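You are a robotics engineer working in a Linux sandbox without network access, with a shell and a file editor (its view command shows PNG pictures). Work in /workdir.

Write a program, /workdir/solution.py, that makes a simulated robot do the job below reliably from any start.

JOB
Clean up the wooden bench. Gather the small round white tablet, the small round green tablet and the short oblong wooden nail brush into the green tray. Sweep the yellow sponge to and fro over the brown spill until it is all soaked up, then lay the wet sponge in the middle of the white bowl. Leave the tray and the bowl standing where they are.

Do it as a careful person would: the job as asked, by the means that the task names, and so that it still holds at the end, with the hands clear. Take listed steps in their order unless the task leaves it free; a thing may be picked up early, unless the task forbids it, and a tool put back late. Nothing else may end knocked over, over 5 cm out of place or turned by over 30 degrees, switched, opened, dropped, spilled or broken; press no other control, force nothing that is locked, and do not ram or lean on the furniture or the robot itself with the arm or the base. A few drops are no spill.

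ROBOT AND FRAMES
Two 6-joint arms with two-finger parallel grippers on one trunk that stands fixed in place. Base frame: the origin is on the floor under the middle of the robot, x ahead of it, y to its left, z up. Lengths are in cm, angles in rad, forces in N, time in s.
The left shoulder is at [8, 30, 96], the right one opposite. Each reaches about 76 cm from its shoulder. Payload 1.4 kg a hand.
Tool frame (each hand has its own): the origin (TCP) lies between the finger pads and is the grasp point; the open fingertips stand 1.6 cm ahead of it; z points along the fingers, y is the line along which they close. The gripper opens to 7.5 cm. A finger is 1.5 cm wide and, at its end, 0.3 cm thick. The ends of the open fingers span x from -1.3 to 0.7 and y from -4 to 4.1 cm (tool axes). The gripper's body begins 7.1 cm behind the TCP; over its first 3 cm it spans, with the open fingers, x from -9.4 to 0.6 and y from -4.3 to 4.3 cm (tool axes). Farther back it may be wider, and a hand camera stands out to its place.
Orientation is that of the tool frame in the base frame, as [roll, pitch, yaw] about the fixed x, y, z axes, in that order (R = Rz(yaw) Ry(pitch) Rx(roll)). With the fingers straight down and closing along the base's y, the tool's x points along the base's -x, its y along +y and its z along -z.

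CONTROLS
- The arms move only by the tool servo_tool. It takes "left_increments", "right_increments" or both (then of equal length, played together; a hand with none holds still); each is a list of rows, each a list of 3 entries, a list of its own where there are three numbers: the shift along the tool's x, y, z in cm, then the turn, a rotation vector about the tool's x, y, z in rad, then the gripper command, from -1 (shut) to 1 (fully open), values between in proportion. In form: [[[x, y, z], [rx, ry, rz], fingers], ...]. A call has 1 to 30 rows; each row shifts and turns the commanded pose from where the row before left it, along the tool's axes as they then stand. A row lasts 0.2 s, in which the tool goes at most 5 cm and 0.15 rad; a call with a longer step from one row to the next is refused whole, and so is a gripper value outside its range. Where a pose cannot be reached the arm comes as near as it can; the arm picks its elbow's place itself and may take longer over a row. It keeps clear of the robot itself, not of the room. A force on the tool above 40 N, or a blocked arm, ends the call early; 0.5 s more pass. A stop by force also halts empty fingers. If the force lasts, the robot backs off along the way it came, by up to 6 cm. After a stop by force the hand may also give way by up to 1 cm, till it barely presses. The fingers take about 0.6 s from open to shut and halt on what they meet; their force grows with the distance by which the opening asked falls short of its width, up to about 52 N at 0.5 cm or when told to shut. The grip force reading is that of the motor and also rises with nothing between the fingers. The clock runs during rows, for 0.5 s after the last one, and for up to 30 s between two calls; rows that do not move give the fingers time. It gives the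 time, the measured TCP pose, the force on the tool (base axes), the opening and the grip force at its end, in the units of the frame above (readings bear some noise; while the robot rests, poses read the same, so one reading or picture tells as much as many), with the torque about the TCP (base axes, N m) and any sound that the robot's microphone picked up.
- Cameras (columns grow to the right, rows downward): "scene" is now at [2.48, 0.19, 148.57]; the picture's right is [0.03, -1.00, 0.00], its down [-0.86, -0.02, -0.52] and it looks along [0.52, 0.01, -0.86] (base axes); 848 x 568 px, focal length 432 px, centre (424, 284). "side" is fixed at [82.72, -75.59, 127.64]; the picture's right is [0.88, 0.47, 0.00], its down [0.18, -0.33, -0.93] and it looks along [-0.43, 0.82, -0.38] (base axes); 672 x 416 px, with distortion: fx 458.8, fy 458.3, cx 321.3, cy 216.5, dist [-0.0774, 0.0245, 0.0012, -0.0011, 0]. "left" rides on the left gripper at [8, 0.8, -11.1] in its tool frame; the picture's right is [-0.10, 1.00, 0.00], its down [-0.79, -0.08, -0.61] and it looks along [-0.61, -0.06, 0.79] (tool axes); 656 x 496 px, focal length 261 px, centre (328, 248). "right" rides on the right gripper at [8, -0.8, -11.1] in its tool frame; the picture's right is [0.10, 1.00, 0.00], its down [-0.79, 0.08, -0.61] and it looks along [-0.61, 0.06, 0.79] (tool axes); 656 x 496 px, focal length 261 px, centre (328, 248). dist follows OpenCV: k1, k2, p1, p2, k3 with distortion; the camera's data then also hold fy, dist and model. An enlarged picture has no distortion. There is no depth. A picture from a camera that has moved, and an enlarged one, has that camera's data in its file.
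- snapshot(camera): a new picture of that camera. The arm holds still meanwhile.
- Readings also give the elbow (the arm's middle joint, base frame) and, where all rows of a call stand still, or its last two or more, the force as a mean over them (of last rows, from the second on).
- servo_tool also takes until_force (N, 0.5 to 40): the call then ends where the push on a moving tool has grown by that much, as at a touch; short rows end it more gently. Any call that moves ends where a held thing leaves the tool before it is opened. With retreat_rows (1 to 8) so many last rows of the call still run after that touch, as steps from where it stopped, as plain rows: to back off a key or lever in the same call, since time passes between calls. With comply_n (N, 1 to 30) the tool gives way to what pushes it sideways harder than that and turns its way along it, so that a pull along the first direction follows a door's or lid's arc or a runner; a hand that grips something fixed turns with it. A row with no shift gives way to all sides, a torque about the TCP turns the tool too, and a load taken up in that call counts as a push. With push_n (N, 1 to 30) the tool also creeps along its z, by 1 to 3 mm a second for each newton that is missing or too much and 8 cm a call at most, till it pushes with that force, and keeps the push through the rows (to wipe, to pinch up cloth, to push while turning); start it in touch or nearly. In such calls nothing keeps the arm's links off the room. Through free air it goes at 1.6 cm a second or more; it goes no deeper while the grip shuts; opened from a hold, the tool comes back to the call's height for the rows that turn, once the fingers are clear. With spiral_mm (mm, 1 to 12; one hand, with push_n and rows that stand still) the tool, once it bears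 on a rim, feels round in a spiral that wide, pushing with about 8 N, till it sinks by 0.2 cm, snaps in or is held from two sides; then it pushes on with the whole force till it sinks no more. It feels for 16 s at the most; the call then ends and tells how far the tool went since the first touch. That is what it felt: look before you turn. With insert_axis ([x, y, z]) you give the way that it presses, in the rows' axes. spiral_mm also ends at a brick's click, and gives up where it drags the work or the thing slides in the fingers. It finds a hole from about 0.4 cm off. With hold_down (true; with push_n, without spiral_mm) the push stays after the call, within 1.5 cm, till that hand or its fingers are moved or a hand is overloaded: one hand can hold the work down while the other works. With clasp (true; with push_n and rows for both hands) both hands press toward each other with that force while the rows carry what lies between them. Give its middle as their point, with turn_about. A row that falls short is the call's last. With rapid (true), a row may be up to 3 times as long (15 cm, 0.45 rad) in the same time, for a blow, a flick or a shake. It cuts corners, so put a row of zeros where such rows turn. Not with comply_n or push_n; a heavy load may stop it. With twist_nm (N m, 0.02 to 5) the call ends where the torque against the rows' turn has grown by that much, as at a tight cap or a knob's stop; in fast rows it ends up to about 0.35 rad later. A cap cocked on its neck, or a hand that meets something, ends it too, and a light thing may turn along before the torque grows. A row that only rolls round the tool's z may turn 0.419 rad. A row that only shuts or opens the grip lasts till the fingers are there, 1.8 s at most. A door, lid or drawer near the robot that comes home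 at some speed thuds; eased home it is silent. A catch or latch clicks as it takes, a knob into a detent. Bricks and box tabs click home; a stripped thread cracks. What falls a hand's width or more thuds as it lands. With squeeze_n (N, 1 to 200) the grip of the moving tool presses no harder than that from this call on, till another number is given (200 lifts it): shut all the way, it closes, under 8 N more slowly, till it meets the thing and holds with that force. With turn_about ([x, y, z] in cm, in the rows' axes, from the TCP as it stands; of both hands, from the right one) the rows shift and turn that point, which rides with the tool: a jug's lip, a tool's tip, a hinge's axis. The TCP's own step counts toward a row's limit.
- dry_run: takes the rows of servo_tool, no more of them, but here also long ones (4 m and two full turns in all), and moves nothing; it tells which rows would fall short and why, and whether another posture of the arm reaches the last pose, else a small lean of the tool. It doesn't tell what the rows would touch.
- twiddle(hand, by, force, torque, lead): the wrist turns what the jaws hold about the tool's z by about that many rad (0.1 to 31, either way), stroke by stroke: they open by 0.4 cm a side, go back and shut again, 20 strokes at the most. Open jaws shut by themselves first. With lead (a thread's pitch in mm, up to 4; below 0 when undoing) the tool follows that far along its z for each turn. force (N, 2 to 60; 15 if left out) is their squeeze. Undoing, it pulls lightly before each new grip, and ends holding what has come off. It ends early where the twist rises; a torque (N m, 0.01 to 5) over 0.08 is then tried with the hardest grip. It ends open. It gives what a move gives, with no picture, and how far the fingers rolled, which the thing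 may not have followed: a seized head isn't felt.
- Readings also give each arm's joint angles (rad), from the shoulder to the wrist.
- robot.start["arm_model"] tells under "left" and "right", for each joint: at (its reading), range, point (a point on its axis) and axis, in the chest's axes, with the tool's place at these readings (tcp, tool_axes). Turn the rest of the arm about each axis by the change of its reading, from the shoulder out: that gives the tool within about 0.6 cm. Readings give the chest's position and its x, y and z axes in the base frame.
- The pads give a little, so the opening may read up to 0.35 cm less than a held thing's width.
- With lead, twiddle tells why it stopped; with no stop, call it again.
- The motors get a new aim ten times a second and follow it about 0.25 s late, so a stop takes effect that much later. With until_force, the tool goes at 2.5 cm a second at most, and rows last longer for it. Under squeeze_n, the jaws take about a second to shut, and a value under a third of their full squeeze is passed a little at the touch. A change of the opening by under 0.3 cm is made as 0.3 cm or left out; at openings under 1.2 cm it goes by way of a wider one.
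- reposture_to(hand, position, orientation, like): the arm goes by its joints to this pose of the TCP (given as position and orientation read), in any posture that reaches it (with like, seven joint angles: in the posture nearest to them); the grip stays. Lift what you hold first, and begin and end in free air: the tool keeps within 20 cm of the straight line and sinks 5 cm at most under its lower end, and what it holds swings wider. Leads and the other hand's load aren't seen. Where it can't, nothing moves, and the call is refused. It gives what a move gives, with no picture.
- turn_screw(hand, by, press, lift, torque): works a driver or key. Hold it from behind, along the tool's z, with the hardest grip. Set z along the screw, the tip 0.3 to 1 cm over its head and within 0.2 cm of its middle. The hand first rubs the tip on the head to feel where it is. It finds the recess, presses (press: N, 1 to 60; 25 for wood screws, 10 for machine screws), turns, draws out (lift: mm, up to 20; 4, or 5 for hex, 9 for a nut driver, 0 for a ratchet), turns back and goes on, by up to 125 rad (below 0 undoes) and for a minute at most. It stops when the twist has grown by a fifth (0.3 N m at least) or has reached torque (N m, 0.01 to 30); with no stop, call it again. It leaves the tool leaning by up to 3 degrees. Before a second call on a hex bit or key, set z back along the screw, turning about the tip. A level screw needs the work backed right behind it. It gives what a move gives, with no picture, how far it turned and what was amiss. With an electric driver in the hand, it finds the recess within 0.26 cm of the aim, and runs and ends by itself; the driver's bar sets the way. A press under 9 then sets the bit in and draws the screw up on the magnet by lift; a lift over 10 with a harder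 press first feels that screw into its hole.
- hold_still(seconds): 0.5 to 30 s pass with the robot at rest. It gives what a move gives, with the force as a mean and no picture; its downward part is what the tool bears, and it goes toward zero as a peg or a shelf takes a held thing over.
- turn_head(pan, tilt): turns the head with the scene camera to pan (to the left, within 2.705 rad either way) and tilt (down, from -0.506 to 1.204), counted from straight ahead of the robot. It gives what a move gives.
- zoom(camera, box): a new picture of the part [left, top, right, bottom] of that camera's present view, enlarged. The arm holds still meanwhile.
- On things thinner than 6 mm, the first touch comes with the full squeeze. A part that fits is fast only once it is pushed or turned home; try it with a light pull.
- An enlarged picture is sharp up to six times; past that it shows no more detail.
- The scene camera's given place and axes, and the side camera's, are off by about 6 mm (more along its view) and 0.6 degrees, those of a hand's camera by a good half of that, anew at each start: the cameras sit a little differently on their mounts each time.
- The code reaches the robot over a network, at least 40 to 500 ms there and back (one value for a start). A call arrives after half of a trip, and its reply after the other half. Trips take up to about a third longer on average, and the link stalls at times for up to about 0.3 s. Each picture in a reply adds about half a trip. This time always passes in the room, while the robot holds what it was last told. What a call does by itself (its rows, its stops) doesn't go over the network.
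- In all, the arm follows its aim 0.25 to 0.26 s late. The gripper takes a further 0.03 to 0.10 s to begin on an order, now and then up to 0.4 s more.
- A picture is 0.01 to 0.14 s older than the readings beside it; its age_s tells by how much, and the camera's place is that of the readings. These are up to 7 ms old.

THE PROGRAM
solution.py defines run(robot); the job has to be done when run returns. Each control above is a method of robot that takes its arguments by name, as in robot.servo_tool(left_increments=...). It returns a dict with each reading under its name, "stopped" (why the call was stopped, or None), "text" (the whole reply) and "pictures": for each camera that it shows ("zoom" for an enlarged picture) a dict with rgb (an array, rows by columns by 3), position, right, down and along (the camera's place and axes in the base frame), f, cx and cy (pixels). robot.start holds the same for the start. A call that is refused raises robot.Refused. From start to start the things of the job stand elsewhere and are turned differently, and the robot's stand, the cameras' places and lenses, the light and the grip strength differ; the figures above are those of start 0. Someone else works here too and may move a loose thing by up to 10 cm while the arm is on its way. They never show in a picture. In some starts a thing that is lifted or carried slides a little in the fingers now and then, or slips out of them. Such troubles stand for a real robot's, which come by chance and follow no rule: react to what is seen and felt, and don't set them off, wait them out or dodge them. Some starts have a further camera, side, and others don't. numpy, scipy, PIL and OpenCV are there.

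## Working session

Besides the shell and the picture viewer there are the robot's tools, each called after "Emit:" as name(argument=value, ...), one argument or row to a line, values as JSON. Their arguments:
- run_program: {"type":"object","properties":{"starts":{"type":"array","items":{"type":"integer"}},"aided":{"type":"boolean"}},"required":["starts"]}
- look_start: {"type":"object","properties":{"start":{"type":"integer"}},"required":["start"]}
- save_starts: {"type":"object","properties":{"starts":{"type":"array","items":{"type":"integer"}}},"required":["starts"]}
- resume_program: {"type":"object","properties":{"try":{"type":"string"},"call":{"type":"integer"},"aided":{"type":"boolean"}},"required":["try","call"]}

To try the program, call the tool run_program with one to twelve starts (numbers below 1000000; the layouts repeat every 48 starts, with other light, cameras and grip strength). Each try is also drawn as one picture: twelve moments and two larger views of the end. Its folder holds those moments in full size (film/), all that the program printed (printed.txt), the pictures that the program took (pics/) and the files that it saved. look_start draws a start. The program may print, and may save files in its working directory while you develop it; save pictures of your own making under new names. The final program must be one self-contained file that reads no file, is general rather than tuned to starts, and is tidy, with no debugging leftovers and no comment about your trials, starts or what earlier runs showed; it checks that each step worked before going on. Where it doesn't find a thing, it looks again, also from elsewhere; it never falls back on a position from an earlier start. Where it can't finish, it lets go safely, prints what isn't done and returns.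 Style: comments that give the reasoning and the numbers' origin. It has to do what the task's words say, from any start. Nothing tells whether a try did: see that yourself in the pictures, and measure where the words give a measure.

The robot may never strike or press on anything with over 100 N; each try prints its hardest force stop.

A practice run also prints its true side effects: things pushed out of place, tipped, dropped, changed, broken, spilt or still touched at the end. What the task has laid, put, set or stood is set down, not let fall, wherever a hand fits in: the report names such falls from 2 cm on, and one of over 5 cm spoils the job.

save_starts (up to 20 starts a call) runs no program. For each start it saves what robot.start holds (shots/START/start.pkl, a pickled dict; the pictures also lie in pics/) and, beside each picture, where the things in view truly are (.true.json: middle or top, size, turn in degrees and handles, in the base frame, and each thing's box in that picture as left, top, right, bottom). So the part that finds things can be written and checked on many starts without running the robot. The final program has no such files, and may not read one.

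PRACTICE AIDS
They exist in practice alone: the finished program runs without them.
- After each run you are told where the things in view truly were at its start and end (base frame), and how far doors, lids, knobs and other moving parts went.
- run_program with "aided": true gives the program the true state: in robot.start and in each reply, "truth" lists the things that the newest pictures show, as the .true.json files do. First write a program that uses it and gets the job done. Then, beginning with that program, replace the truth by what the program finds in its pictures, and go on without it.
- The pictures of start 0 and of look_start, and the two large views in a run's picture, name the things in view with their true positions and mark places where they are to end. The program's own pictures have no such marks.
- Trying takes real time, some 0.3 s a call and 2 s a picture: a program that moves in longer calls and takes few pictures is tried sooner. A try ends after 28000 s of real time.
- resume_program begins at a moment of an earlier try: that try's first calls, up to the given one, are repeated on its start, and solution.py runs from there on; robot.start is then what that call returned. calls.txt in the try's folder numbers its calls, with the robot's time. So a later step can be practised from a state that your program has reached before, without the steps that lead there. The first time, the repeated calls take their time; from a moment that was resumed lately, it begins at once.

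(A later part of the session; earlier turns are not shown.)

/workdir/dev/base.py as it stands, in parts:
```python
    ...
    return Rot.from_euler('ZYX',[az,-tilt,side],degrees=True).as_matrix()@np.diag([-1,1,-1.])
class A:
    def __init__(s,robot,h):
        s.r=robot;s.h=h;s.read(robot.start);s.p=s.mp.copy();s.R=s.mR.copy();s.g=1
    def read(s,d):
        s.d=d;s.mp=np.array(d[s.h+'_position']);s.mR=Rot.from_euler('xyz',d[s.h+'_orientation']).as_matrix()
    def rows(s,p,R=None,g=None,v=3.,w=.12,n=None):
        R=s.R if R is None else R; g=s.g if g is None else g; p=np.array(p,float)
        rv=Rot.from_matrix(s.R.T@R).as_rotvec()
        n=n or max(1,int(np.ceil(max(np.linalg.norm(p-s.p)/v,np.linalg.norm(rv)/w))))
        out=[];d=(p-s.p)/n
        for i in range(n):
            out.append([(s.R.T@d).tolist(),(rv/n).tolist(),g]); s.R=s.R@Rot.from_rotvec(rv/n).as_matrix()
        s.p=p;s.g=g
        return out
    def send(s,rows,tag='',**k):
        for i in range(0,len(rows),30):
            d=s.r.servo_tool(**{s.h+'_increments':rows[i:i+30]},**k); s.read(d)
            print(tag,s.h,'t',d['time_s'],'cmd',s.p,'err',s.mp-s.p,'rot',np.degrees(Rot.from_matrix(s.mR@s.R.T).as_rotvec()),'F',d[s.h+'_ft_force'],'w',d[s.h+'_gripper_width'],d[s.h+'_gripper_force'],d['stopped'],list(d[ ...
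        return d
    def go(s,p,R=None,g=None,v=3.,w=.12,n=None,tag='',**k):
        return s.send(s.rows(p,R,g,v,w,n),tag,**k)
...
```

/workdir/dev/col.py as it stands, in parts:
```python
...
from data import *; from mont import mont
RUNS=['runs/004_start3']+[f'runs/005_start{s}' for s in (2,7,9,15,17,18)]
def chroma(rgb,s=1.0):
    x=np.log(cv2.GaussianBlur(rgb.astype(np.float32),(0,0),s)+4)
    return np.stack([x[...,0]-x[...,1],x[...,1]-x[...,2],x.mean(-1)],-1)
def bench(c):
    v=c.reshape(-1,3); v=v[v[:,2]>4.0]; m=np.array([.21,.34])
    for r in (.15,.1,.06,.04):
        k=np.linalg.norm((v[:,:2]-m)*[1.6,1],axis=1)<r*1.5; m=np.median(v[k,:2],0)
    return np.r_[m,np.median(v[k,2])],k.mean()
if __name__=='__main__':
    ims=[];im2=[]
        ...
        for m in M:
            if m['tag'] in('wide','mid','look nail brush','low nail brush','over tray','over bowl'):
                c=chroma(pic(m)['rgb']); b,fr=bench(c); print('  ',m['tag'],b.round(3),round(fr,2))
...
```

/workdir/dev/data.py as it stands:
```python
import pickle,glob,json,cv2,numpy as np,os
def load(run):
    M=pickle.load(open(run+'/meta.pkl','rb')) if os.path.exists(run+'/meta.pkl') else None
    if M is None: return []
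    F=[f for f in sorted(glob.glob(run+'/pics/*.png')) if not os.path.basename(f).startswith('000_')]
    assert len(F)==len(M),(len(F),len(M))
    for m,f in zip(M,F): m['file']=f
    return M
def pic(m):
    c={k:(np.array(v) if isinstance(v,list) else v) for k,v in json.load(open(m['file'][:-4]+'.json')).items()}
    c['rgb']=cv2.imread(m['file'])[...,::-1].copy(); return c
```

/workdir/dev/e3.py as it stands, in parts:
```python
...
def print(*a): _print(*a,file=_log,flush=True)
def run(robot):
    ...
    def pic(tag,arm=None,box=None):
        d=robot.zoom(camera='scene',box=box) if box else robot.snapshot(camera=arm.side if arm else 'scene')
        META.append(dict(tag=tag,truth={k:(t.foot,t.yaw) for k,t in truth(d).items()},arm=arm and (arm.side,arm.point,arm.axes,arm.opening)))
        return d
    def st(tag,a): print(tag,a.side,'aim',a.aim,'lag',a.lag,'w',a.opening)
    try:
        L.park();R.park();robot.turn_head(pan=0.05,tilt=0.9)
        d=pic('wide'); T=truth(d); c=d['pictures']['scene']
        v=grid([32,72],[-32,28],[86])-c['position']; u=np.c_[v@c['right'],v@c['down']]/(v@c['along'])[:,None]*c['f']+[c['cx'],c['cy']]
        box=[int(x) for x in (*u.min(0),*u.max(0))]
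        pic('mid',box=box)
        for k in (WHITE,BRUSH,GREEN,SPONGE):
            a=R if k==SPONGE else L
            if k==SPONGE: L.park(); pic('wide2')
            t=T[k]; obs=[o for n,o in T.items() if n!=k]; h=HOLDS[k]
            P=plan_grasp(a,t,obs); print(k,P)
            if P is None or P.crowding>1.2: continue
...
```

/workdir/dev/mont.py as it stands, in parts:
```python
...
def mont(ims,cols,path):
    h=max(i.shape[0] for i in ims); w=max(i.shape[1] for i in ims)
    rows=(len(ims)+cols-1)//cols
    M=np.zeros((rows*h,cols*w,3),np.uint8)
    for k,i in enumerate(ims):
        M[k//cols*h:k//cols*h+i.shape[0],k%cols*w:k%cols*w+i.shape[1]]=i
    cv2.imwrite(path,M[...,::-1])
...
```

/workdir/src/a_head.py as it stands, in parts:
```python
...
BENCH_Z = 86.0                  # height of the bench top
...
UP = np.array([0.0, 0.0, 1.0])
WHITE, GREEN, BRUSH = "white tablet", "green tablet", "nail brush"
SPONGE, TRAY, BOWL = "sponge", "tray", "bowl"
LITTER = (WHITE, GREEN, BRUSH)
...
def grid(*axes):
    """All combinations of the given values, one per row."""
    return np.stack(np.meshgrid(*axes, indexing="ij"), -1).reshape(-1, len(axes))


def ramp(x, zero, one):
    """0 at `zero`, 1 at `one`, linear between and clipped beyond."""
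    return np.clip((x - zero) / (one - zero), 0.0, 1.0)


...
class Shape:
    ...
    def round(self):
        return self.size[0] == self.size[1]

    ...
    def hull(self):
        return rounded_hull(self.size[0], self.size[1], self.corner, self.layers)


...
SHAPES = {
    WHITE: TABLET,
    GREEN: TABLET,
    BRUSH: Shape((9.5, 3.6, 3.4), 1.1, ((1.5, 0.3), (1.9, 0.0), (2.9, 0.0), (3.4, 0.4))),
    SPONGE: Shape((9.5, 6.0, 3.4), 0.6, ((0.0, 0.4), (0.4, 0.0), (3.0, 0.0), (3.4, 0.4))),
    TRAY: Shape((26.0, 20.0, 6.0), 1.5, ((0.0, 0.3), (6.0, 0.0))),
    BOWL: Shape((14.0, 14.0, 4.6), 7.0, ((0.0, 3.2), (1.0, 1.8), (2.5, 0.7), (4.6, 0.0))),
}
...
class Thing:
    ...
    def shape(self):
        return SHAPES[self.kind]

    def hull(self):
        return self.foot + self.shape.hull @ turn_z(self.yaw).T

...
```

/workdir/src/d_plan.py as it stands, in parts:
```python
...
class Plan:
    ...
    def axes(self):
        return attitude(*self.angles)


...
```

View /workdir/dev/a.png

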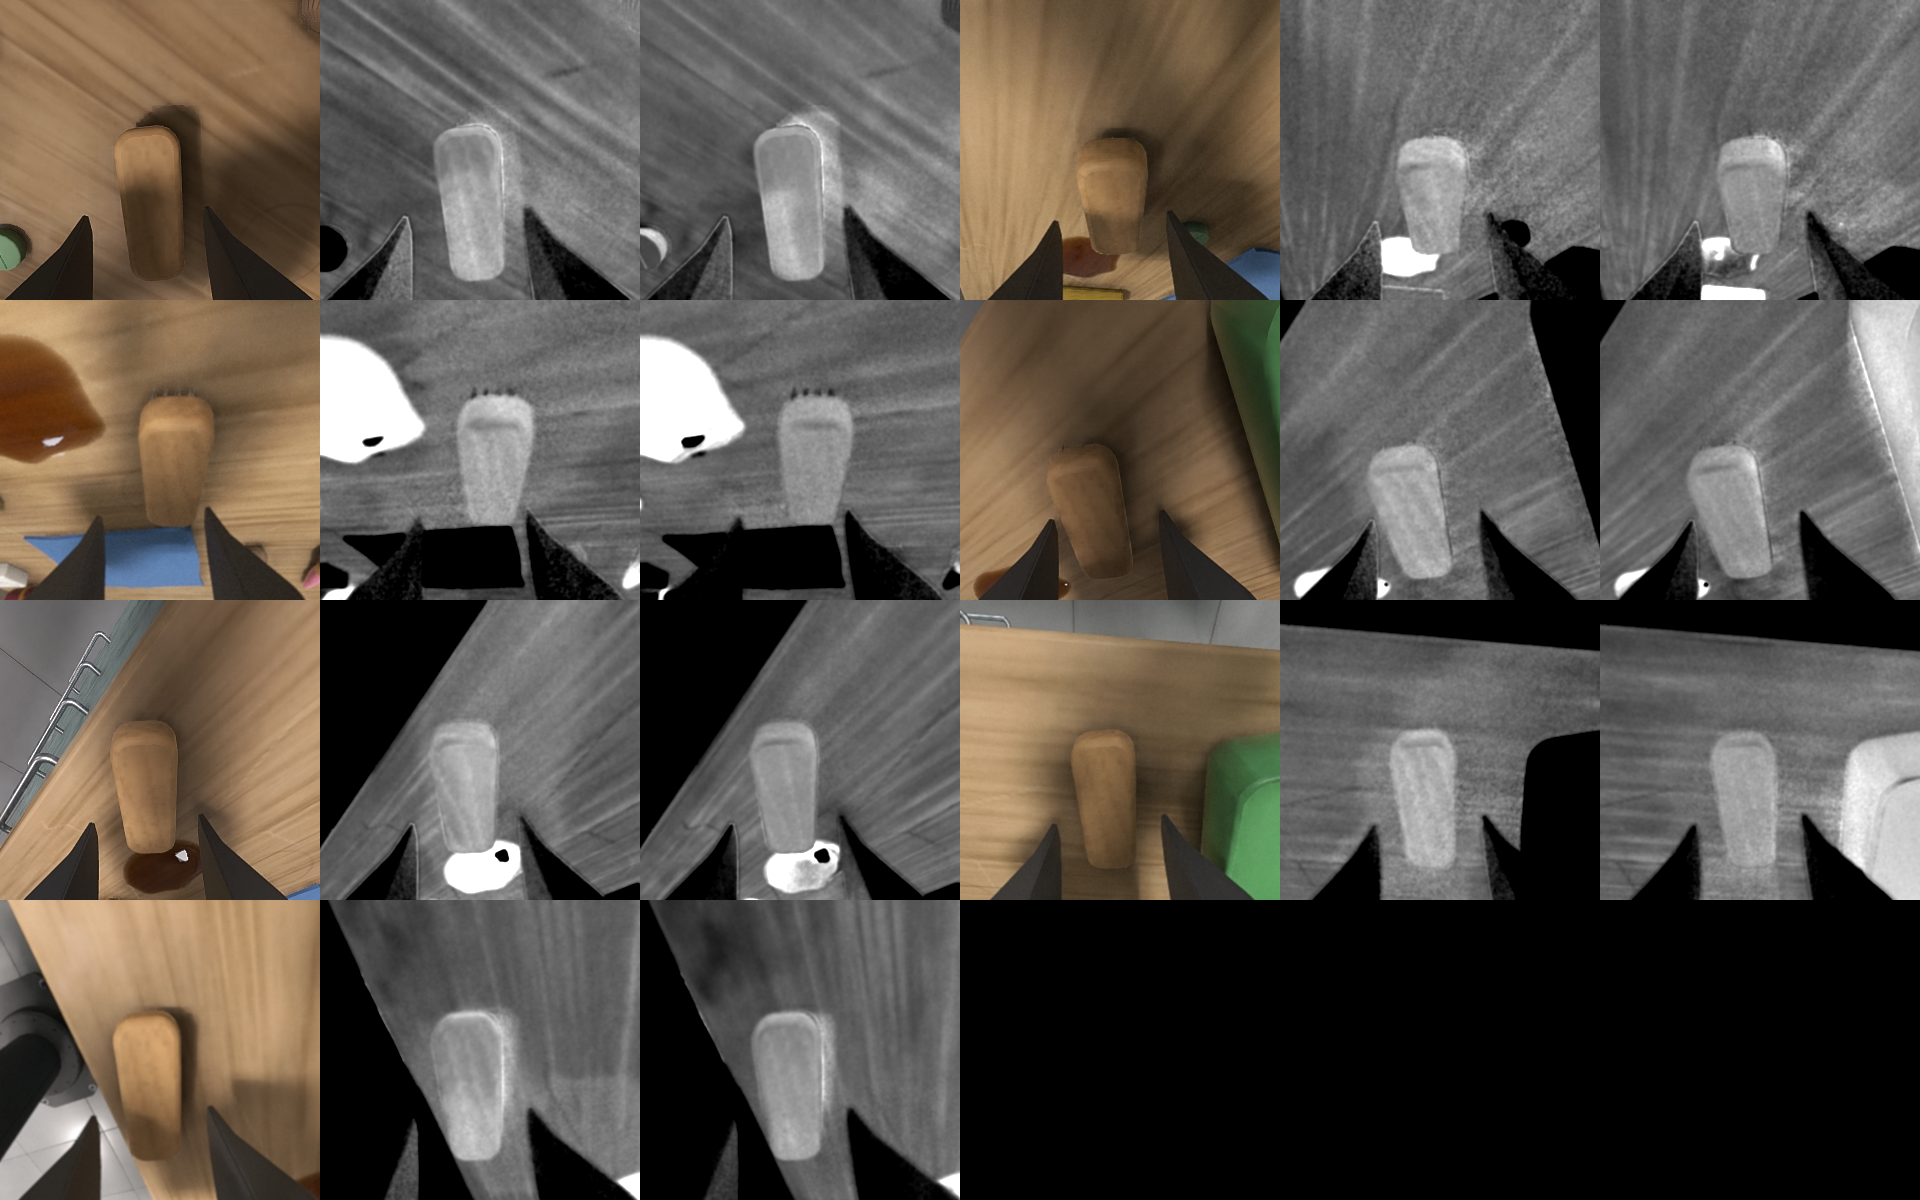

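```bash
cd /workdir && cat > dev/col2.py <<'EOF'
import sys; sys.path.insert(0,'dev')
exec(open('src/a_head.py').read())
from col import *
import matplotlib; matplotlib.use('Agg'); import matplotlib.pyplot as plt
def proj(c,p):
    v=p-c['position']; return np.c_[v@c['right'],v@c['down']]/(v@c['along'])[:,None]*c['f']+[c['cx'],c['cy']]
fig,ax=plt.subplots(1,2,figsize=(19,10))
C={WHITE:'k',GREEN:'c',BRUSH:'m',SPONGE:'y',TRAY:'g',BOWL:'b'}
for r in RUNS:
    M=load(r)
    for m in M:
        tag=m['tag']
        if tag=='mid': kinds=list(C)
        elif tag.startswith('low'): kinds=[tag[4:]]
        elif tag=='wide3': kinds=[TRAY]
        else: continue
        p=pic(m); c=chroma(p['rgb']); b,_=bench(c); d=c-b
        for k in kinds:
            if k not in m['truth']: continue
            t=Thing(k,*m['truth'][k]); u=proj(p,t.hull()); mid=u.mean(0); u=mid+(u-mid)*(.35 if k in LITTER else .7)
            mk=np.zeros(c.shape[:2],np.uint8); cv2.fillConvexPoly(mk,cv2.convexHull(u.astype(np.int32)),1)
            v=d[mk>0]
            if len(v)<10: continue
            v=v[np.random.choice(len(v),150)]
            ax[0].plot(v[:,0],v[:,1],'.',color=C[k],ms=2); ax[1].plot(v[:,0],v[:,2],'.',color=C[k],ms=2)
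        if tag=='mid':
            v=d.reshape(-1,3); v=v[v[:,0]>.12]; v=v[np.random.choice(len(v),300)]
            ax[0].plot(v[:,0],v[:,1],'.',color='r',ms=2); ax[1].plot(v[:,0],v[:,2],'.',color='r',ms=2)
for a in ax: a.grid()
plt.tight_layout(); plt.savefig('dev/a.png',dpi=90)
EOF
python dev/col2.py
```

```text
Traceback (most recent call last):
  File "/workdir/dev/col2.py", line 4, in <module>
    import matplotlib; matplotlib.use('Agg'); import matplotlib.pyplot as plt
    ^^^^^^^^^^^^^^^^^
ModuleNotFoundError: No module named 'matplotlib'
```

View /workdir/dev/a.png

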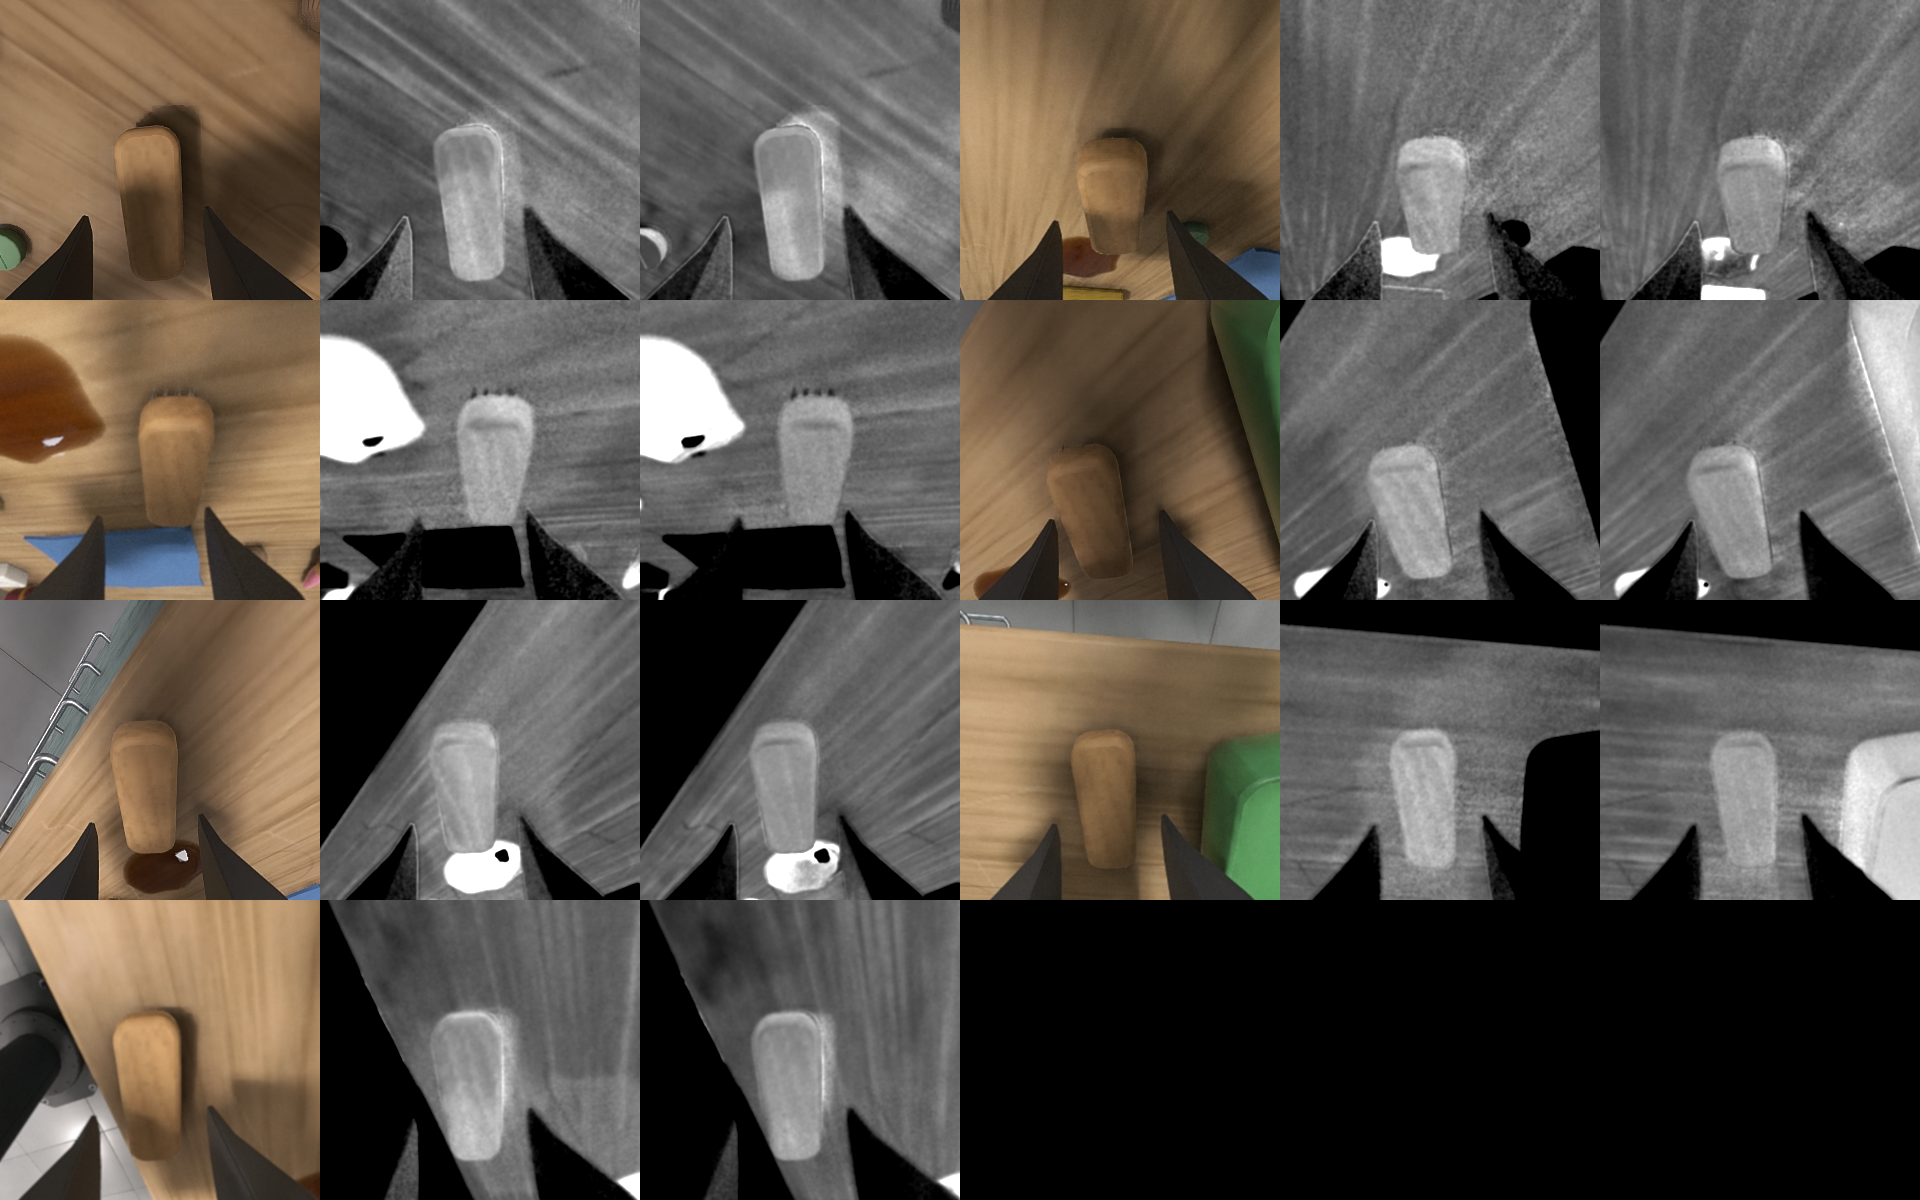

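```bash
cd /workdir && python - <<'EOF'
s=open('dev/col2.py').read()
s=s.replace("import matplotlib; matplotlib.use('Agg'); import matplotlib.pyplot as plt\n","")
s=s.replace("fig,ax=plt.subplots(1,2,figsize=(19,10))","""
class A:
    def __init__(s,y0,y1):
        s.im=np.full((700,750,3),255,np.uint8); s.y0,s.y1=y0,y1
        for x in np.arange(-1.0,.61,.2): cv2.line(s.im,s.p(x,y0),s.p(x,y1),(210,)*3); cv2.putText(s.im,'%.1f'%x,(s.p(x,0)[0],690),0,.45,(0,0,0))
        for y in np.arange(y0,y1,.2): cv2.line(s.im,s.p(-1.2,y),s.p(.7,y),(210,)*3); cv2.putText(s.im,'%.1f'%y,(2,s.p(0,y)[1]),0,.45,(0,0,0))
    def p(s,x,y): return int((x+1.2)/1.9*750),int((s.y1-y)/(s.y1-s.y0)*700)
    def plot(s,x,y,_,color,ms):
        col=dict(k=(0,0,0),c=(0,200,220),m=(220,0,220),y=(220,190,0),g=(0,150,0),b=(60,60,255),r=(255,0,0))[color]
        for a,b in zip(x,y): cv2.circle(s.im,s.p(a,b),1,col,-1)
ax=[A(-.6,1.4),A(-1.8,1.0)]
""")
s=s[:s.index("for a in ax: a.grid()")]+"mont([a.im for a in ax],2,'dev/a.png')\n"
open('dev/col2.py','w').write(s)
EOF
python dev/col2.py
```

```text
(no output)
```

View /workdir/dev/a.png

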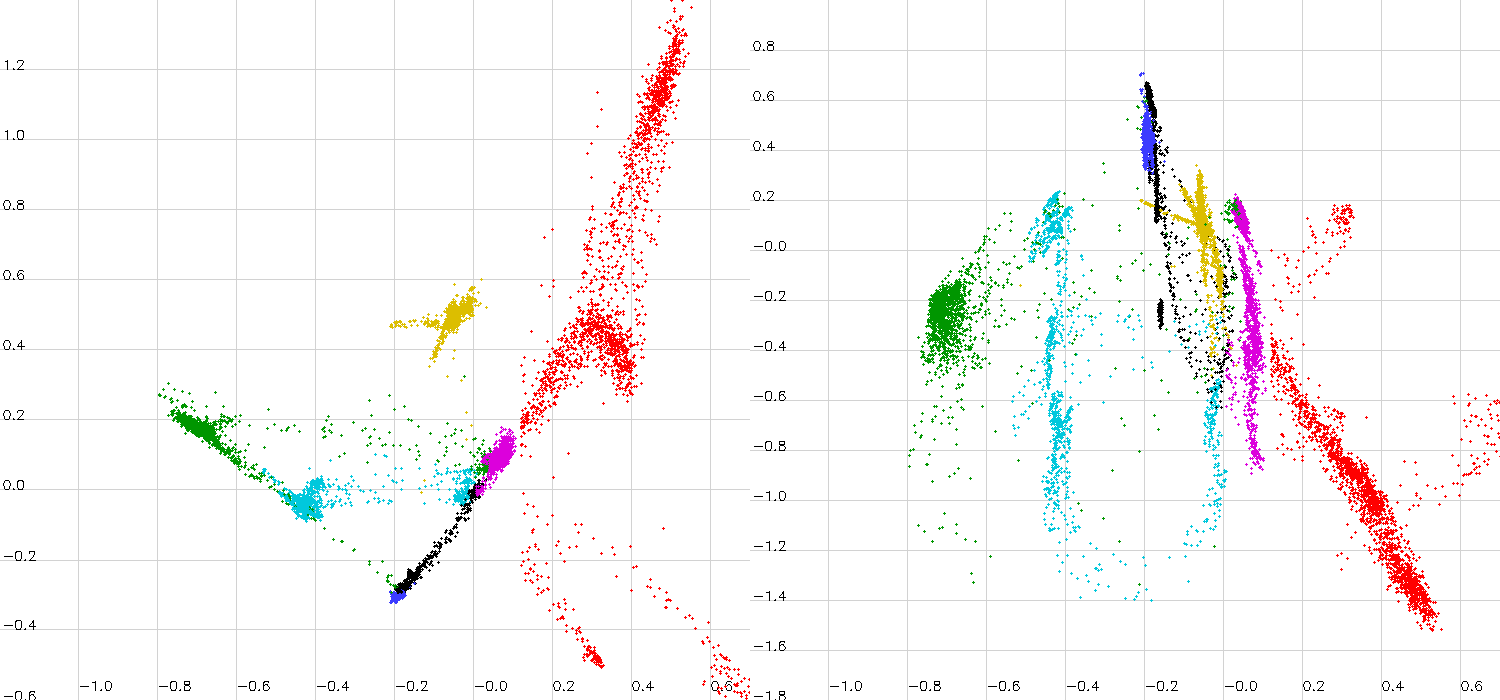

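```bash
cd /workdir && cat > dev/fing.py <<'EOF'
import sys; sys.path.insert(0,'dev')
from col import *
M=load('runs/005_start17')
ims=[]
for tag in ('look nail brush','look sponge'):
    m=[m for m in M if m['tag']==tag][0]; p=pic(m); print(m['arm'])
    side,pt,ax,w=m['arm']
    print(ax.T@(p['position']-pt)+[0,0,1], ax.T@p['right'], ax.T@p['along'])
    im=cv2.resize((255*(p['rgb'][180:420,140:540]/255.)**.6).astype(np.uint8),None,fx=3,fy=3,interpolation=cv2.INTER_CUBIC)
    for x in range(140,540,20): cv2.line(im,((x-140)*3+1,0),((x-140)*3+1,720),(0,255,255),1) if x%100==0 else cv2.line(im,((x-140)*3+1,0),((x-140)*3+1,10),(0,255,255),1)
    for y in range(180,420,20): cv2.putText(im,str(y),(0,(y-180)*3+5),0,.4,(0,255,255))
    ims.append(im)
mont(ims,1,'dev/a.png')
EOF
python dev/fing.py
```

```text
('left', array([47.7463942 , 12.67447783, 94.96712488]), array([[-0.9839295 , -0.1354073 ,  0.1163942 ],
       [-0.13925197,  0.98992803, -0.02552217],
       [-0.11176599, -0.04132014, -0.99287512]]), 6.04)
[  8.00785592   0.74767363 -11.16545242] [-0.09648117  0.99526255  0.00287944] [-0.60838594 -0.06124095  0.79126501]
('right', array([ 56.79059926, -20.15082285,  95.13318987]), array([[-0.85453376, -0.17054153,  0.49059926],
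       [-0.14544879,  0.98533856,  0.08917715],
       [-0.49861478,  0.00484782, -0.86681013]]), 7.5)
[  8.11855527  -0.84158504 -11.10059885] [0.09881398 0.99514387 0.00133151] [-0.60811564  0.05942517  0.79164226]
```

View /workdir/dev/a.png

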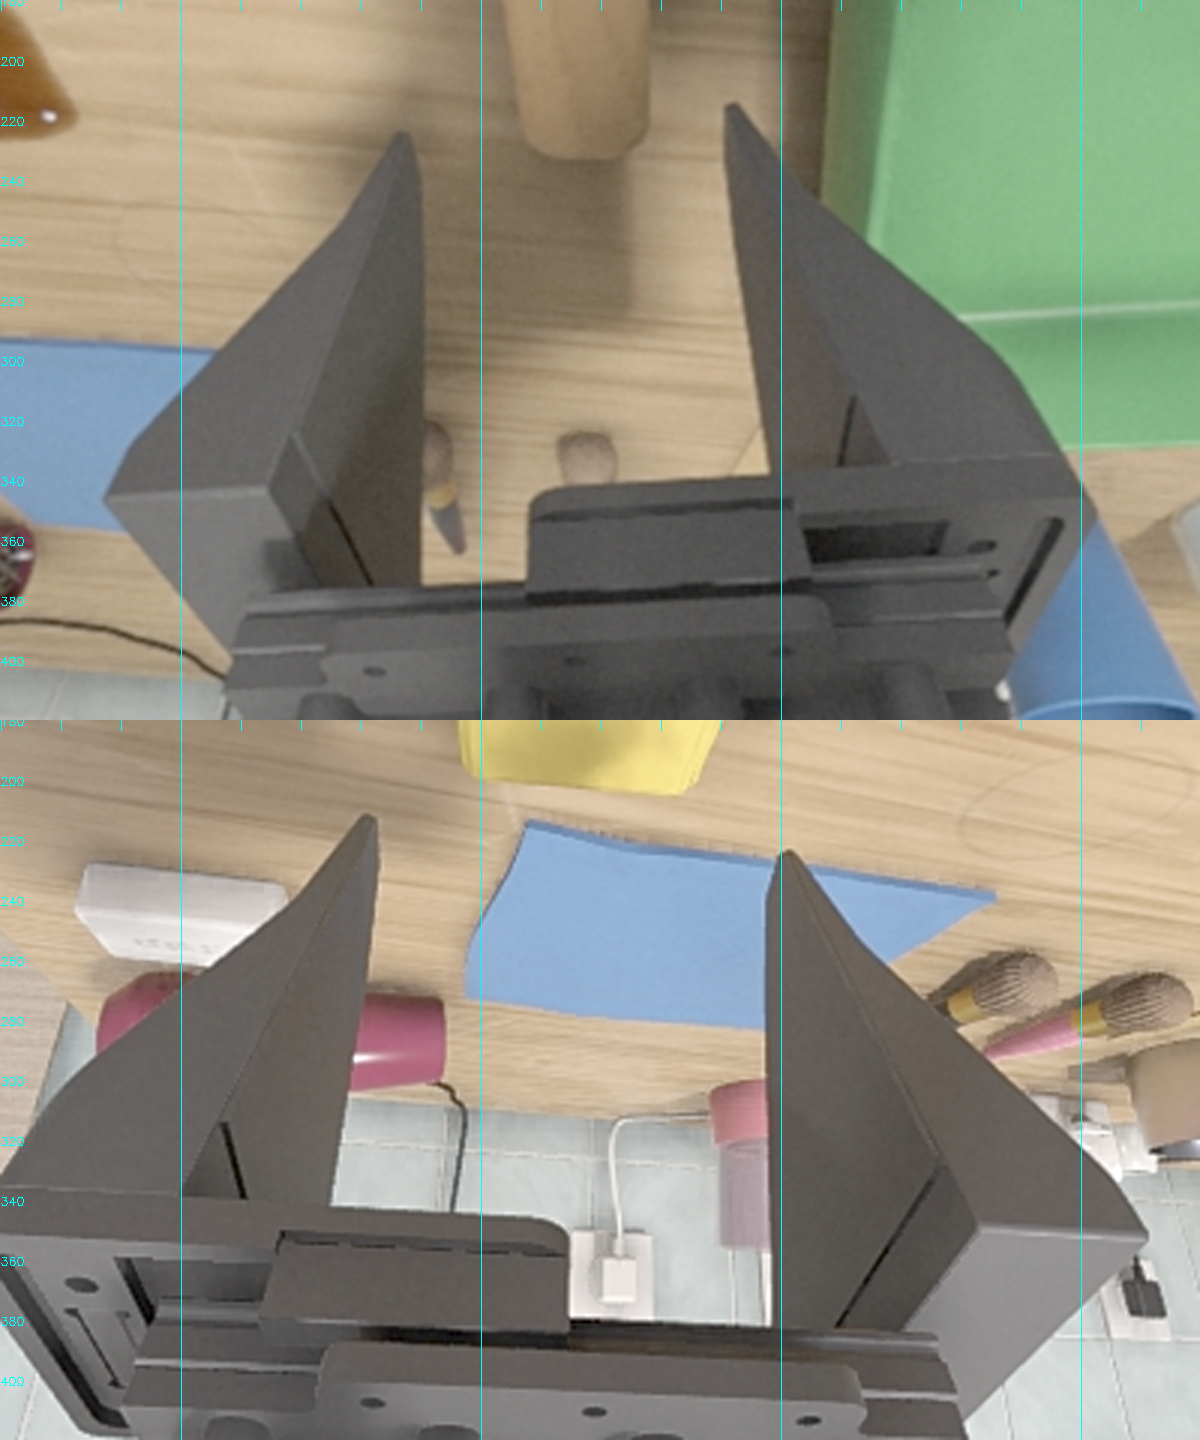

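```bash
cd /workdir && cat > dev/fing2.py <<'EOF'
import numpy as np
np.set_printoptions(precision=2,suppress=True)
def cam(s):
    P=np.array([8,.8*s,-11.1]); r=np.array([-.0985*s,.995,0]); a=np.array([-.608,-.06*s,.7915]); return P,r,np.cross(a,r),a
def bp(s,u,v,axis,val):
    P,r,d,a=cam(s); ray=a+r*(u-328)/260.6+d*(v-248)/260.6
    return P+ray*(val-P[axis])/ray[axis]
def pr(s,X):
    P,r,d,a=cam(s); v=np.array(X)-P; return np.array([v@r,v@d])/(v@a)*260.6+[328,248]
for s,w,outer,inner in ((1,6.04,[(272,223),(276,224),(253,254),(185,327),(174,345),(382,214),(386,214),(408,244),(474,300),(505,352)],[(280,241),(280,370),(381,232),(397,337)]),
   (-1,7.5,[(260,211),(265,212),(236,241),(160,303),(400,224),(404,223),(428,255),(510,332),(522,351)],[(265,228),(250,340),(395,241),(397,380)])):
    print(s,w,pr(s,[.7,-w/2,1.6]),pr(s,[.7,w/2,1.6]))
    for u,v in outer:
        X=bp(s,u,v,0,.65); print('  outer',u,v,X,round(abs(X[1])-w/2,2))
    for u,v in inner:
        X=bp(s,u,v,1,np.sign(u-328)*w/2); print('  inner',u,v,X)
EOF
python dev/fing2.py
```

```text
1 6.04 [273.44 217.71] [381.15 208.39]
  outer 272 223 [ 0.65 -3.03  1.12] 0.01
  outer 276 224 [ 0.65 -2.78  0.98] -0.24
  outer 253 254 [ 0.65 -3.48 -1.54] 0.46
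  outer 185 327 [ 0.65 -5.04 -5.48] 2.02
  outer 174 345 [ 0.65 -5.1  -6.18] 2.08
  outer 382 214 [0.65 2.99 1.08] -0.03
  outer 386 214 [0.65 3.19 1.05] 0.17
  outer 408 244 [ 0.65  3.7  -1.7 ] 0.68
  outer 474 300 [ 0.65  5.12 -5.1 ] 2.1
  outer 505 352 [ 0.65  5.14 -7.03] 2.12
  inner 280 241 [-1.01 -3.02  1.7 ]
  inner 280 370 [-5.09 -3.02 -4.2 ]
  inner 381 232 [-0.75  3.02  1.41]
  inner 397 337 [-3.34  3.02 -3.78]
-1 7.5 [261.47 207.24] [395.22 218.8 ]
  outer 260 211 [ 0.65 -3.77  1.27] 0.02
  outer 265 212 [ 0.65 -3.49  1.21] -0.26
  outer 236 241 [ 0.65 -4.27 -1.55] 0.52
  outer 160 303 [ 0.65 -5.76 -5.29] 2.01
  outer 400 224 [0.65 3.94 1.16] 0.19
  outer 404 223 [0.65 4.2  1.3 ] 0.45
  outer 428 255 [ 0.65  4.72 -1.47] 0.97
  outer 510 332 [ 0.65  6.43 -5.59] 2.68
  outer 522 351 [ 0.65  6.42 -6.32] 2.67
  inner 265 228 [-1.04 -3.75  2.16]
  inner 250 340 [-4.84 -3.75 -3.02]
  inner 395 241 [-0.14  3.75  0.62]
  inner 397 380 [-4.3   3.75 -5.06]
```

```bash
cd /workdir && cat > src/b_vision.py <<'EOF'
# -------------------------------------------------------------------- seeing

# Colours are (log R/G, log G/B) less the bench's own in the same picture, which
# takes out both shading and the camera's colour cast. Each entry gives the tint,
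# the distance to the nearest rival tint, and the darkest it gets (log brightness).
TINTS = {
    WHITE: ((-0.18, -0.27), 0.32, -0.8),
    BOWL: ((-0.19, -0.30), 0.34, 0.0),      # only brightness tells it from the grey floor
    GREEN: ((-0.42, -0.03), 0.36, -1.6),
    TRAY: ((-0.70, 0.17), 0.55, -2.0),
    SPONGE: ((-0.04, 0.50), 0.50, -1.2),
}
WOOD = np.array([0.21, 0.30])               # the bench's usual tint
WORK_AREA = np.array([[26.0, -66.0], [80.0, 66.0]])     # what the hands can reach, and a little more
FOUND = 0.55                                # a true outline agrees to 0.7 or more, a chance one less

# How far a fitted thing may stray from the guess: x, y, z in cm, then turns about them in rad.
# To the head camera the bench is where it should be; to a hand's, it is off as the readings are.
HEAD_SLACK = np.array([5.0, 5.0, 0.01, 0.001, 0.001, 0.5])
HAND_SLACK = np.array([5.0, 5.0, 1.0, 0.06, 0.06, 0.5])


def sample(image, pixels):
    """Values at a two-dimensional array of pixels; NaN beyond the picture."""
    pixels = np.clip(pixels, -9, 1e4).astype(np.float32)
    return cv2.remap(image.astype(np.float32), pixels, None, cv2.INTER_LINEAR, borderValue=np.nan)


class View:
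    """A picture together with its camera."""

    def __init__(self, picture, slack=HEAD_SLACK):
        self.place = np.array(picture["position"], float)
        self.axes = np.array([picture[name] for name in ("right", "down", "along")], float)
        self.f, self.centre = picture["f"], np.array([picture["cx"], picture["cy"]]) - 0.5
        self.slack = slack
        rgb = np.log(cv2.GaussianBlur(np.float32(picture["rgb"]), (0, 0), 0.8) + 4)
        colour = np.dstack([rgb[..., 0] - rgb[..., 1], rgb[..., 1] - rgb[..., 2], rgb.mean(-1)])
        # The bench is the commonest wood-like colour; close in on it from the usual tint.
        pixels = colour[::4, ::4].reshape(-1, 3)
        bench = np.r_[WOOD, np.median(pixels[:, 2])]
        for spread in (0.15, 0.1, 0.06, 0.04):
            alike = (np.abs(pixels[:, :2] - bench[:2]).max(1) < spread) & (pixels[:, 2] > 4)
            if alike.sum() > 200:
                bench = np.median(pixels[alike], 0)
        self.red, self.yellow, self.light = np.moveaxis(colour - bench, -1, 0)
        self.hidden = np.zeros(self.red.shape, np.uint8)

    def project(self, points):
        seen = (points - self.place) @ self.axes.T
        return self.centre + self.f * seen[..., :2] / np.maximum(seen[..., 2:], 0.01)

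    def hide(self, hull):
        """Mark what lies behind a convex body as unseen."""
        corners = cv2.convexHull(np.int32(np.clip(self.project(hull), -5000, 5000)))
        cv2.fillConvexPoly(self.hidden, corners, 1)
        cv2.polylines(self.hidden, [corners], True, 1, 5)

    def likeness(self, kind):
        """How much each pixel looks like that kind of thing, 0 to 1; NaN where hidden."""
        if kind == BRUSH:
            # Wood on wood: a shade warmer than the bench, which shadow also warms a little.
            warmth = self.red + 0.5 * self.yellow + 0.04 * self.light
            like = ramp(warmth, 0.02, 0.075) * ramp(warmth, 0.26, 0.18) * ramp(self.red, -0.02, 0.015)
        elif kind == SPILL:
            like = ramp(self.red, 0.1, 0.24) * ramp(self.yellow, 0.05, 0.2) * ramp(self.light, 0, -0.3)
        else:
            (red, yellow), rival, darkest = TINTS[kind]
            like = ramp(np.hypot(self.red - red, self.yellow - yellow), 0.75 * rival, 0.25 * rival)
            like *= ramp(self.light, darkest - 0.15, darkest + 0.15)
        return np.where(self.hidden, np.nan, like)

    def from_above(self, image, area, height, pitch):
        """Resample onto a level grid over an area: the grid's points, and the values there."""
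        xs, ys = (np.arange(low, high, pitch) for low, high in area.T)
        points = grid(xs, ys, [height]).reshape(len(xs), len(ys), 3)
        return points, sample(image, self.project(points))

    def outline(self, hull, count=72):
        """Points of a convex body, evenly spaced on its silhouette, and the outward pixel normals."""
        pixels = self.project(hull)
        order = cv2.convexHull(np.float32(pixels), returnPoints=False)[:, 0]
        order = np.r_[order, order[0]]
        along = np.r_[0, np.cumsum(np.linalg.norm(np.diff(pixels[order], axis=0), axis=1))]
        at = np.linspace(0, along[-1], count, endpoint=False)
        points = np.stack([np.interp(at, along, values) for values in hull[order].T], -1)
        tangents = self.project(np.roll(points, -1, 0)) - self.project(np.roll(points, 1, 0))
        return points, tangents[:, ::-1] * [1, -1] / (np.linalg.norm(tangents, axis=1)[:, None] + 1e-9)

    def align(self, hulls, likeness, slack, bands):
        """Shift and turn rigid bodies until their outlines lie on the edges in a likeness map.

        Each round looks across the outline, within a narrower band (cm), for the
        step from like to unlike, and solves for the pose by weighted least
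        squares. Returns shift and turn (six numbers) and the edge strength found.
        """
        middle, pose = np.vstack(hulls).mean(0), np.zeros(6)
        for band in bands:
            turn = Rotation.from_rotvec(pose[3:]).as_matrix()
            moved = [middle + pose[:3] + (hull - middle) @ turn.T for hull in hulls]
            points, normals = map(np.vstack, zip(*map(self.outline, moved)))
            pixels, depth = self.project(points), (points - self.place) @ self.axes[2]
            if depth.min() < 2:
                return pose, 0.0
            reach = max(band * self.f / depth.mean(), 1.5)
            blur = max(reach / 3, 1.5)
            across = np.arange(-reach - 2 * blur, reach + 2 * blur, blur / 4)
            profile = sample(likeness, pixels[:, None] + across[:, None] * normals[:, None])
            # A Gaussian's slope, four samples wide, answers a full step with 1 / (4 sqrt(2 pi)).
            step = -10 * ndimage.gaussian_filter1d(profile, 4, axis=1, order=1, mode="nearest", truncate=2.5)
            step, across = step[:, np.abs(across) <= reach], across[np.abs(across) <= reach]
            seen = ~np.isnan(step[:, len(across) // 2])
            step = np.nan_to_num(step).clip(0, 1)
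            peaks = (step * (1 - 0.3 * (across / reach) ** 2)) ** 8 + 1e-12
            best = across[peaks.argmax(1)]
            peaks *= np.abs(across - best[:, None]) < blur
            miss, strength = peaks @ across / peaks.sum(1), step.max(1) * seen
            # Pixels of outward travel for each cm of shift and each radian of turn.
            aside = ((pixels - self.centre) * normals).sum(1)
            gain = np.c_[self.f * normals, -aside] @ self.axes / depth[:, None]
            gain = np.c_[gain, np.cross(points - middle - pose[:3], gain)]
            change = np.zeros(6)
            for _ in range(4):
                # Neighbours share their errors, so a point counts as good to only two blurs.
                weight = (strength / (2 * blur)) ** 2 / (1 + ((miss - gain @ change) / blur) ** 2)
                change = np.linalg.solve((gain.T * weight) @ gain + np.diag(slack**-2.0),
                                         (gain.T * weight) @ miss - pose / slack**2)
            pose = pose + change
        return pose, strength.sum() / max(seen.sum(), 0.5 * len(seen))

    def fit(self, guess, likeness=None, bands=(1.2, 1.0, 0.7, 0.5, 0.3, 0.2, 0.15)):
        """The thing as this picture shows it, starting from a guess within a centimetre or two."""
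        likeness = self.likeness(guess.kind) if likeness is None else likeness
        pose, match = self.align([guess.hull()], likeness, self.slack, bands)
        return Thing(guess.kind, guess.foot + pose[:3], guess.yaw + np.degrees(pose[5]), match)

    def find(self, kind, near=None, within=14.0):
        """The best match for a kind of thing, in the work area or near a place; None if it is poor.

        Candidates are the places where, seen from above, the thing's plan is
        filled with its colour and a border around the plan is not.
        """
        shape, likeness, pitch = SHAPES[kind], self.likeness(kind), 0.3
        border, floor = 0.3 * shape.size[1], BENCH_Z if near is None else near[2]
        half = np.hypot(*shape.size[:2]) / 2 + border
        area = WORK_AREA if near is None else near[:2] + np.outer([-1, 1], [within + half] * 2)
        height = np.mean([shape.layers[0][0], shape.size[2], shape.size[2]])
        points, plan = self.from_above(likeness, area, floor + height, pitch)
        span = np.arange(-int(half / pitch), int(half / pitch) + 1) * pitch
        yaws, scores = [0] if shape.round else np.arange(0, 180, 15), []
        for yaw in yaws:
            beyond = Thing(kind, np.zeros(3), yaw).beyond(grid(span, span, [0])).reshape(len(span), -1)
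            inside, around = beyond < 0, (beyond > 0.2) & (beyond < 0.2 + border)
            scores.append(cv2.filter2D(np.nan_to_num(plan), -1, inside / inside.sum() - around / around.sum(),
                                       borderType=cv2.BORDER_CONSTANT))
        score, turned = np.max(scores, 0), np.argmax(scores, 0)
        if near is not None:
            score[np.linalg.norm(points[..., :2] - near[:2], axis=-1) > within] = 0
        peaks = np.argwhere((score > 0.15) & (score == ndimage.maximum_filter(score, 9)))
        fits = [self.fit(Thing(kind, points[i, j] - height * UP, yaws[turned[i, j]]), likeness)
                for i, j in sorted(peaks, key=lambda peak: -score[tuple(peak)])[:4]]
        return max((fit for fit in fits if fit.match > FOUND), key=lambda fit: fit.match, default=None)


EOF
sed -i 's/^SPONGE, TRAY, BOWL = .*/SPONGE, SPILL, TRAY, BOWL = "sponge", "spill", "tray", "bowl"/' src/a_head.py
python - <<'EOF'
s=open('/workdir/src/a_head.py').read()
s=s.replace("((0.0, 3.2), (1.0, 1.8), (2.5, 0.7), (4.6, 0.0))","((4.2, 0.05), (4.6, 0.05))")
open('/workdir/src/a_head.py','w').write(s)
EOF
cat > dev/v1.py <<'EOF'
import sys,time,pickle; sys.path.insert(0,'dev')
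exec(open('src/a_head.py').read()); exec(open('src/b_vision.py').read())
from data import *; from mont import mont
np.set_printoptions(precision=2,suppress=True,linewidth=200)
RUNS=['runs/004_start3']+[f'runs/005_start{s}' for s in (2,7,9,15,17,18)]
def draw(im,v,t,col=(255,0,255),s=1):
    p,n=v.outline(t.hull()); u=(v.project(p)+.5)*s-.5
    cv2.polylines(im,[np.int32(u*16)],True,col,1,cv2.LINE_AA,4)
if __name__=='__main__':
    FOUND=0.0
    ims=[]
    for r in RUNS:
        M=load(r)
        for m in M:
            if m['tag'] not in sys.argv[1:]: continue
            p=pic(m); t0=time.time(); v=View(p); out=[]; im=p['rgb'].copy()
            for k in SHAPES:
                t=v.find(k)
                if t is None: out.append(k[:5]+' none'); continue
                draw(im,v,t)
                if k in m['truth']:
                    e=t.foot-m['truth'][k][0]; dy=(t.yaw-m['truth'][k][1]+90)%180-90
                    out.append('%s %.2f %5.1f %5.1f %s'%(k[:5],t.match,e[0],e[1],'' if t.shape.round else '%3.0f'%dy))
            print(r[-7:],m['tag'],' | '.join(out),'%.1fs'%(time.time()-t0)); ims.append(im[170:400,150:720])
    mont(ims,3,'dev/a.png')
EOF
python dev/v1.py wide wide3 mid
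```

```text
_start3 wide white 0.90   0.3   0.7  | green 0.90   0.4   1.0  | nail  0.73  -0.0   0.6   1 | spong 0.87   0.1   0.6   2 | tray 0.81   0.4   1.2  -1 | bowl 0.74   0.0   0.6  0.3s
_start3 mid white 0.90   0.3   0.7  | green 0.90   0.4   1.0  | nail  0.67   0.1   0.6  -0 | spong 0.60   0.1   0.6   6 | tray 0.31   0.5   1.1  -1 | bowl 0.56   0.2   0.6  0.3s
_start3 wide3 white 0.92   0.8   1.6  | green 0.88   0.9   1.5  | nail  0.69   0.6   1.5   3 | spong 0.83   1.1  -0.2   1 | tray 0.80   0.4   1.1  -1 | bowl 0.31  12.7 -10.4  0.3s
_start2 wide white 0.90   0.6   1.0  | green 0.90   0.4   1.2  | nail  0.72   0.0   0.9   1 | spong 0.86   0.4   1.5   2 | tray 0.70   0.3   0.3   2 | bowl 0.77   0.5   1.8  0.3s
_start2 mid white 0.90   0.6   1.0  | green 0.90   0.3   1.2  | nail  0.72   0.2   1.0   2 | spong 0.86   0.4   1.5   2 | tray 0.40  -3.0  -2.3 -89 | bowl 0.54   0.6   1.7  0.3s
_start2 wide3 white 0.92   0.5   1.0  | green 0.91   0.4   0.9  | nail  0.51  -0.1   0.5   1 | spong 0.64   1.3   1.1   0 | tray 0.66   0.2   0.2   3 | bowl 0.21   7.1  -7.3  0.3s
_start7 wide white 0.91  -0.2  -0.6  | green 0.90  -0.3  -0.7  | nail  0.78  -0.7  -0.7  -2 | spong 0.87  -0.3  -0.6   2 | tray 0.71  -0.3  -0.8   1 | bowl 0.77  -0.2  -0.5  0.3s
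_start7 mid white 0.91  -0.2  -0.6  | green 0.91  -0.3  -0.7  | nail  0.82  -0.5  -0.6  -0 | spong 0.72  -0.3  -0.6   4 | tray 0.28   0.5  -3.7 -90 | bowl 0.54  -0.1  -0.5  0.3s
_start7 wide3 white 0.92  -0.3  -0.9  | green 0.91  -0.2  -0.7  | nail  0.45  -0.9  -1.4   1 | spong 0.82   1.0  -1.4   1 | tray 0.72  -0.2  -0.9   1 | bowl 0.31  22.8  89.5  0.3s
_start9 wide white 0.91   0.3   0.1  | green 0.91   0.5   0.3  | nail  0.73   0.3   0.2  -1 | spong 0.87   0.3   0.1   3 | tray 0.80   0.4   0.5   0 | bowl 0.73   0.3   0.0  0.3s
_start9 mid white 0.91   0.3   0.1  | green 0.91   0.5   0.3  | nail  0.69   0.4   0.2  -1 | spong 0.63   0.3   0.1   6 | tray 0.36  -2.8  -1.5  90 | bowl 0.50   0.4  -0.0  0.3s
_start9 wide3 white 0.92   0.8   0.9  | green 0.90   0.9   0.6  | nail  0.63   0.8   0.4  -0 | spong 0.83   1.3  -0.8   2 | tray 0.80   0.5   0.5   0 | bowl 0.24  17.7 -10.8  0.3s
start15 wide white 0.90  -0.2   0.2  | green 0.90  -0.3  -0.0  | nail  0.79  -0.4  -0.1  -2 | spong 0.87  -0.6  -0.1   2 | tray 0.84   0.0   0.3  -0 | bowl 0.76  -0.7   0.0  0.3s
start15 mid white 0.88  -0.2   0.2  | green 0.90  -0.4  -0.0  | nail  0.75  -0.4  -0.0  -1 | spong 0.70  -0.6  -0.0   4 | tray 0.18  -2.8  -3.9 -88 | bowl 0.64  -0.7   0.0  0.3s
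start15 wide3 white 0.92   0.3   0.5  | green 0.90   0.5   0.8  | nail  0.62   0.3   0.2   1 | spong 0.73   0.3  -0.7   1 | tray 0.83   0.1   0.2   0 | bowl 0.24   4.7 -10.3  0.3s
start17 wide white 0.90   0.6  -0.5  | green 0.89   0.6  -0.6  | nail  0.70   0.5  -0.8  -3 | spong 0.86   0.2  -0.5   2 | tray 0.87   0.8  -0.5   1 | bowl 0.73   0.1  -0.3  0.3s
start17 mid white 0.89   0.5  -0.5  | green 0.90   0.6  -0.6  | nail  0.79   0.5  -0.6  -0 | spong 0.74   0.3  -0.5   4 | tray 0.46  -1.9  -3.9  90 | bowl 0.60   0.2  -0.4  0.3s
start17 wide3 white 0.92   1.2  -0.1  | green 0.89   1.1  -0.2  | nail  0.56   0.9  -0.6   1 | spong 0.73   1.2  -1.1   0 | tray 0.87   0.8  -0.5   1 | bowl 0.22   6.6 -10.3  0.3s
start18 wide white 0.90   0.0   0.4  | green 0.89  -0.4   0.4  | nail  0.73  -0.2  -0.0   1 | spong 0.86  -0.3   0.6   2 | tray 0.64  -0.4  -0.7   1 | bowl 0.73  -0.2   0.9  0.3s
start18 mid white 0.90  -0.0   0.4  | green 0.90  -0.4   0.4  | nail  0.83  -0.1   0.1   0 | spong 0.84  -0.3   0.6   3 | tray none | bowl 0.63  -0.3   0.8  0.3s
start18 wide3 white 0.91   0.1   0.2  | green 0.88   0.0   0.3  | nail  0.51  -0.5   0.8   4 | spong 0.65   0.6   0.2  -0 | tray 0.64  -0.3  -0.7   1 | bowl 0.25   4.8  -9.1  0.3s
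```

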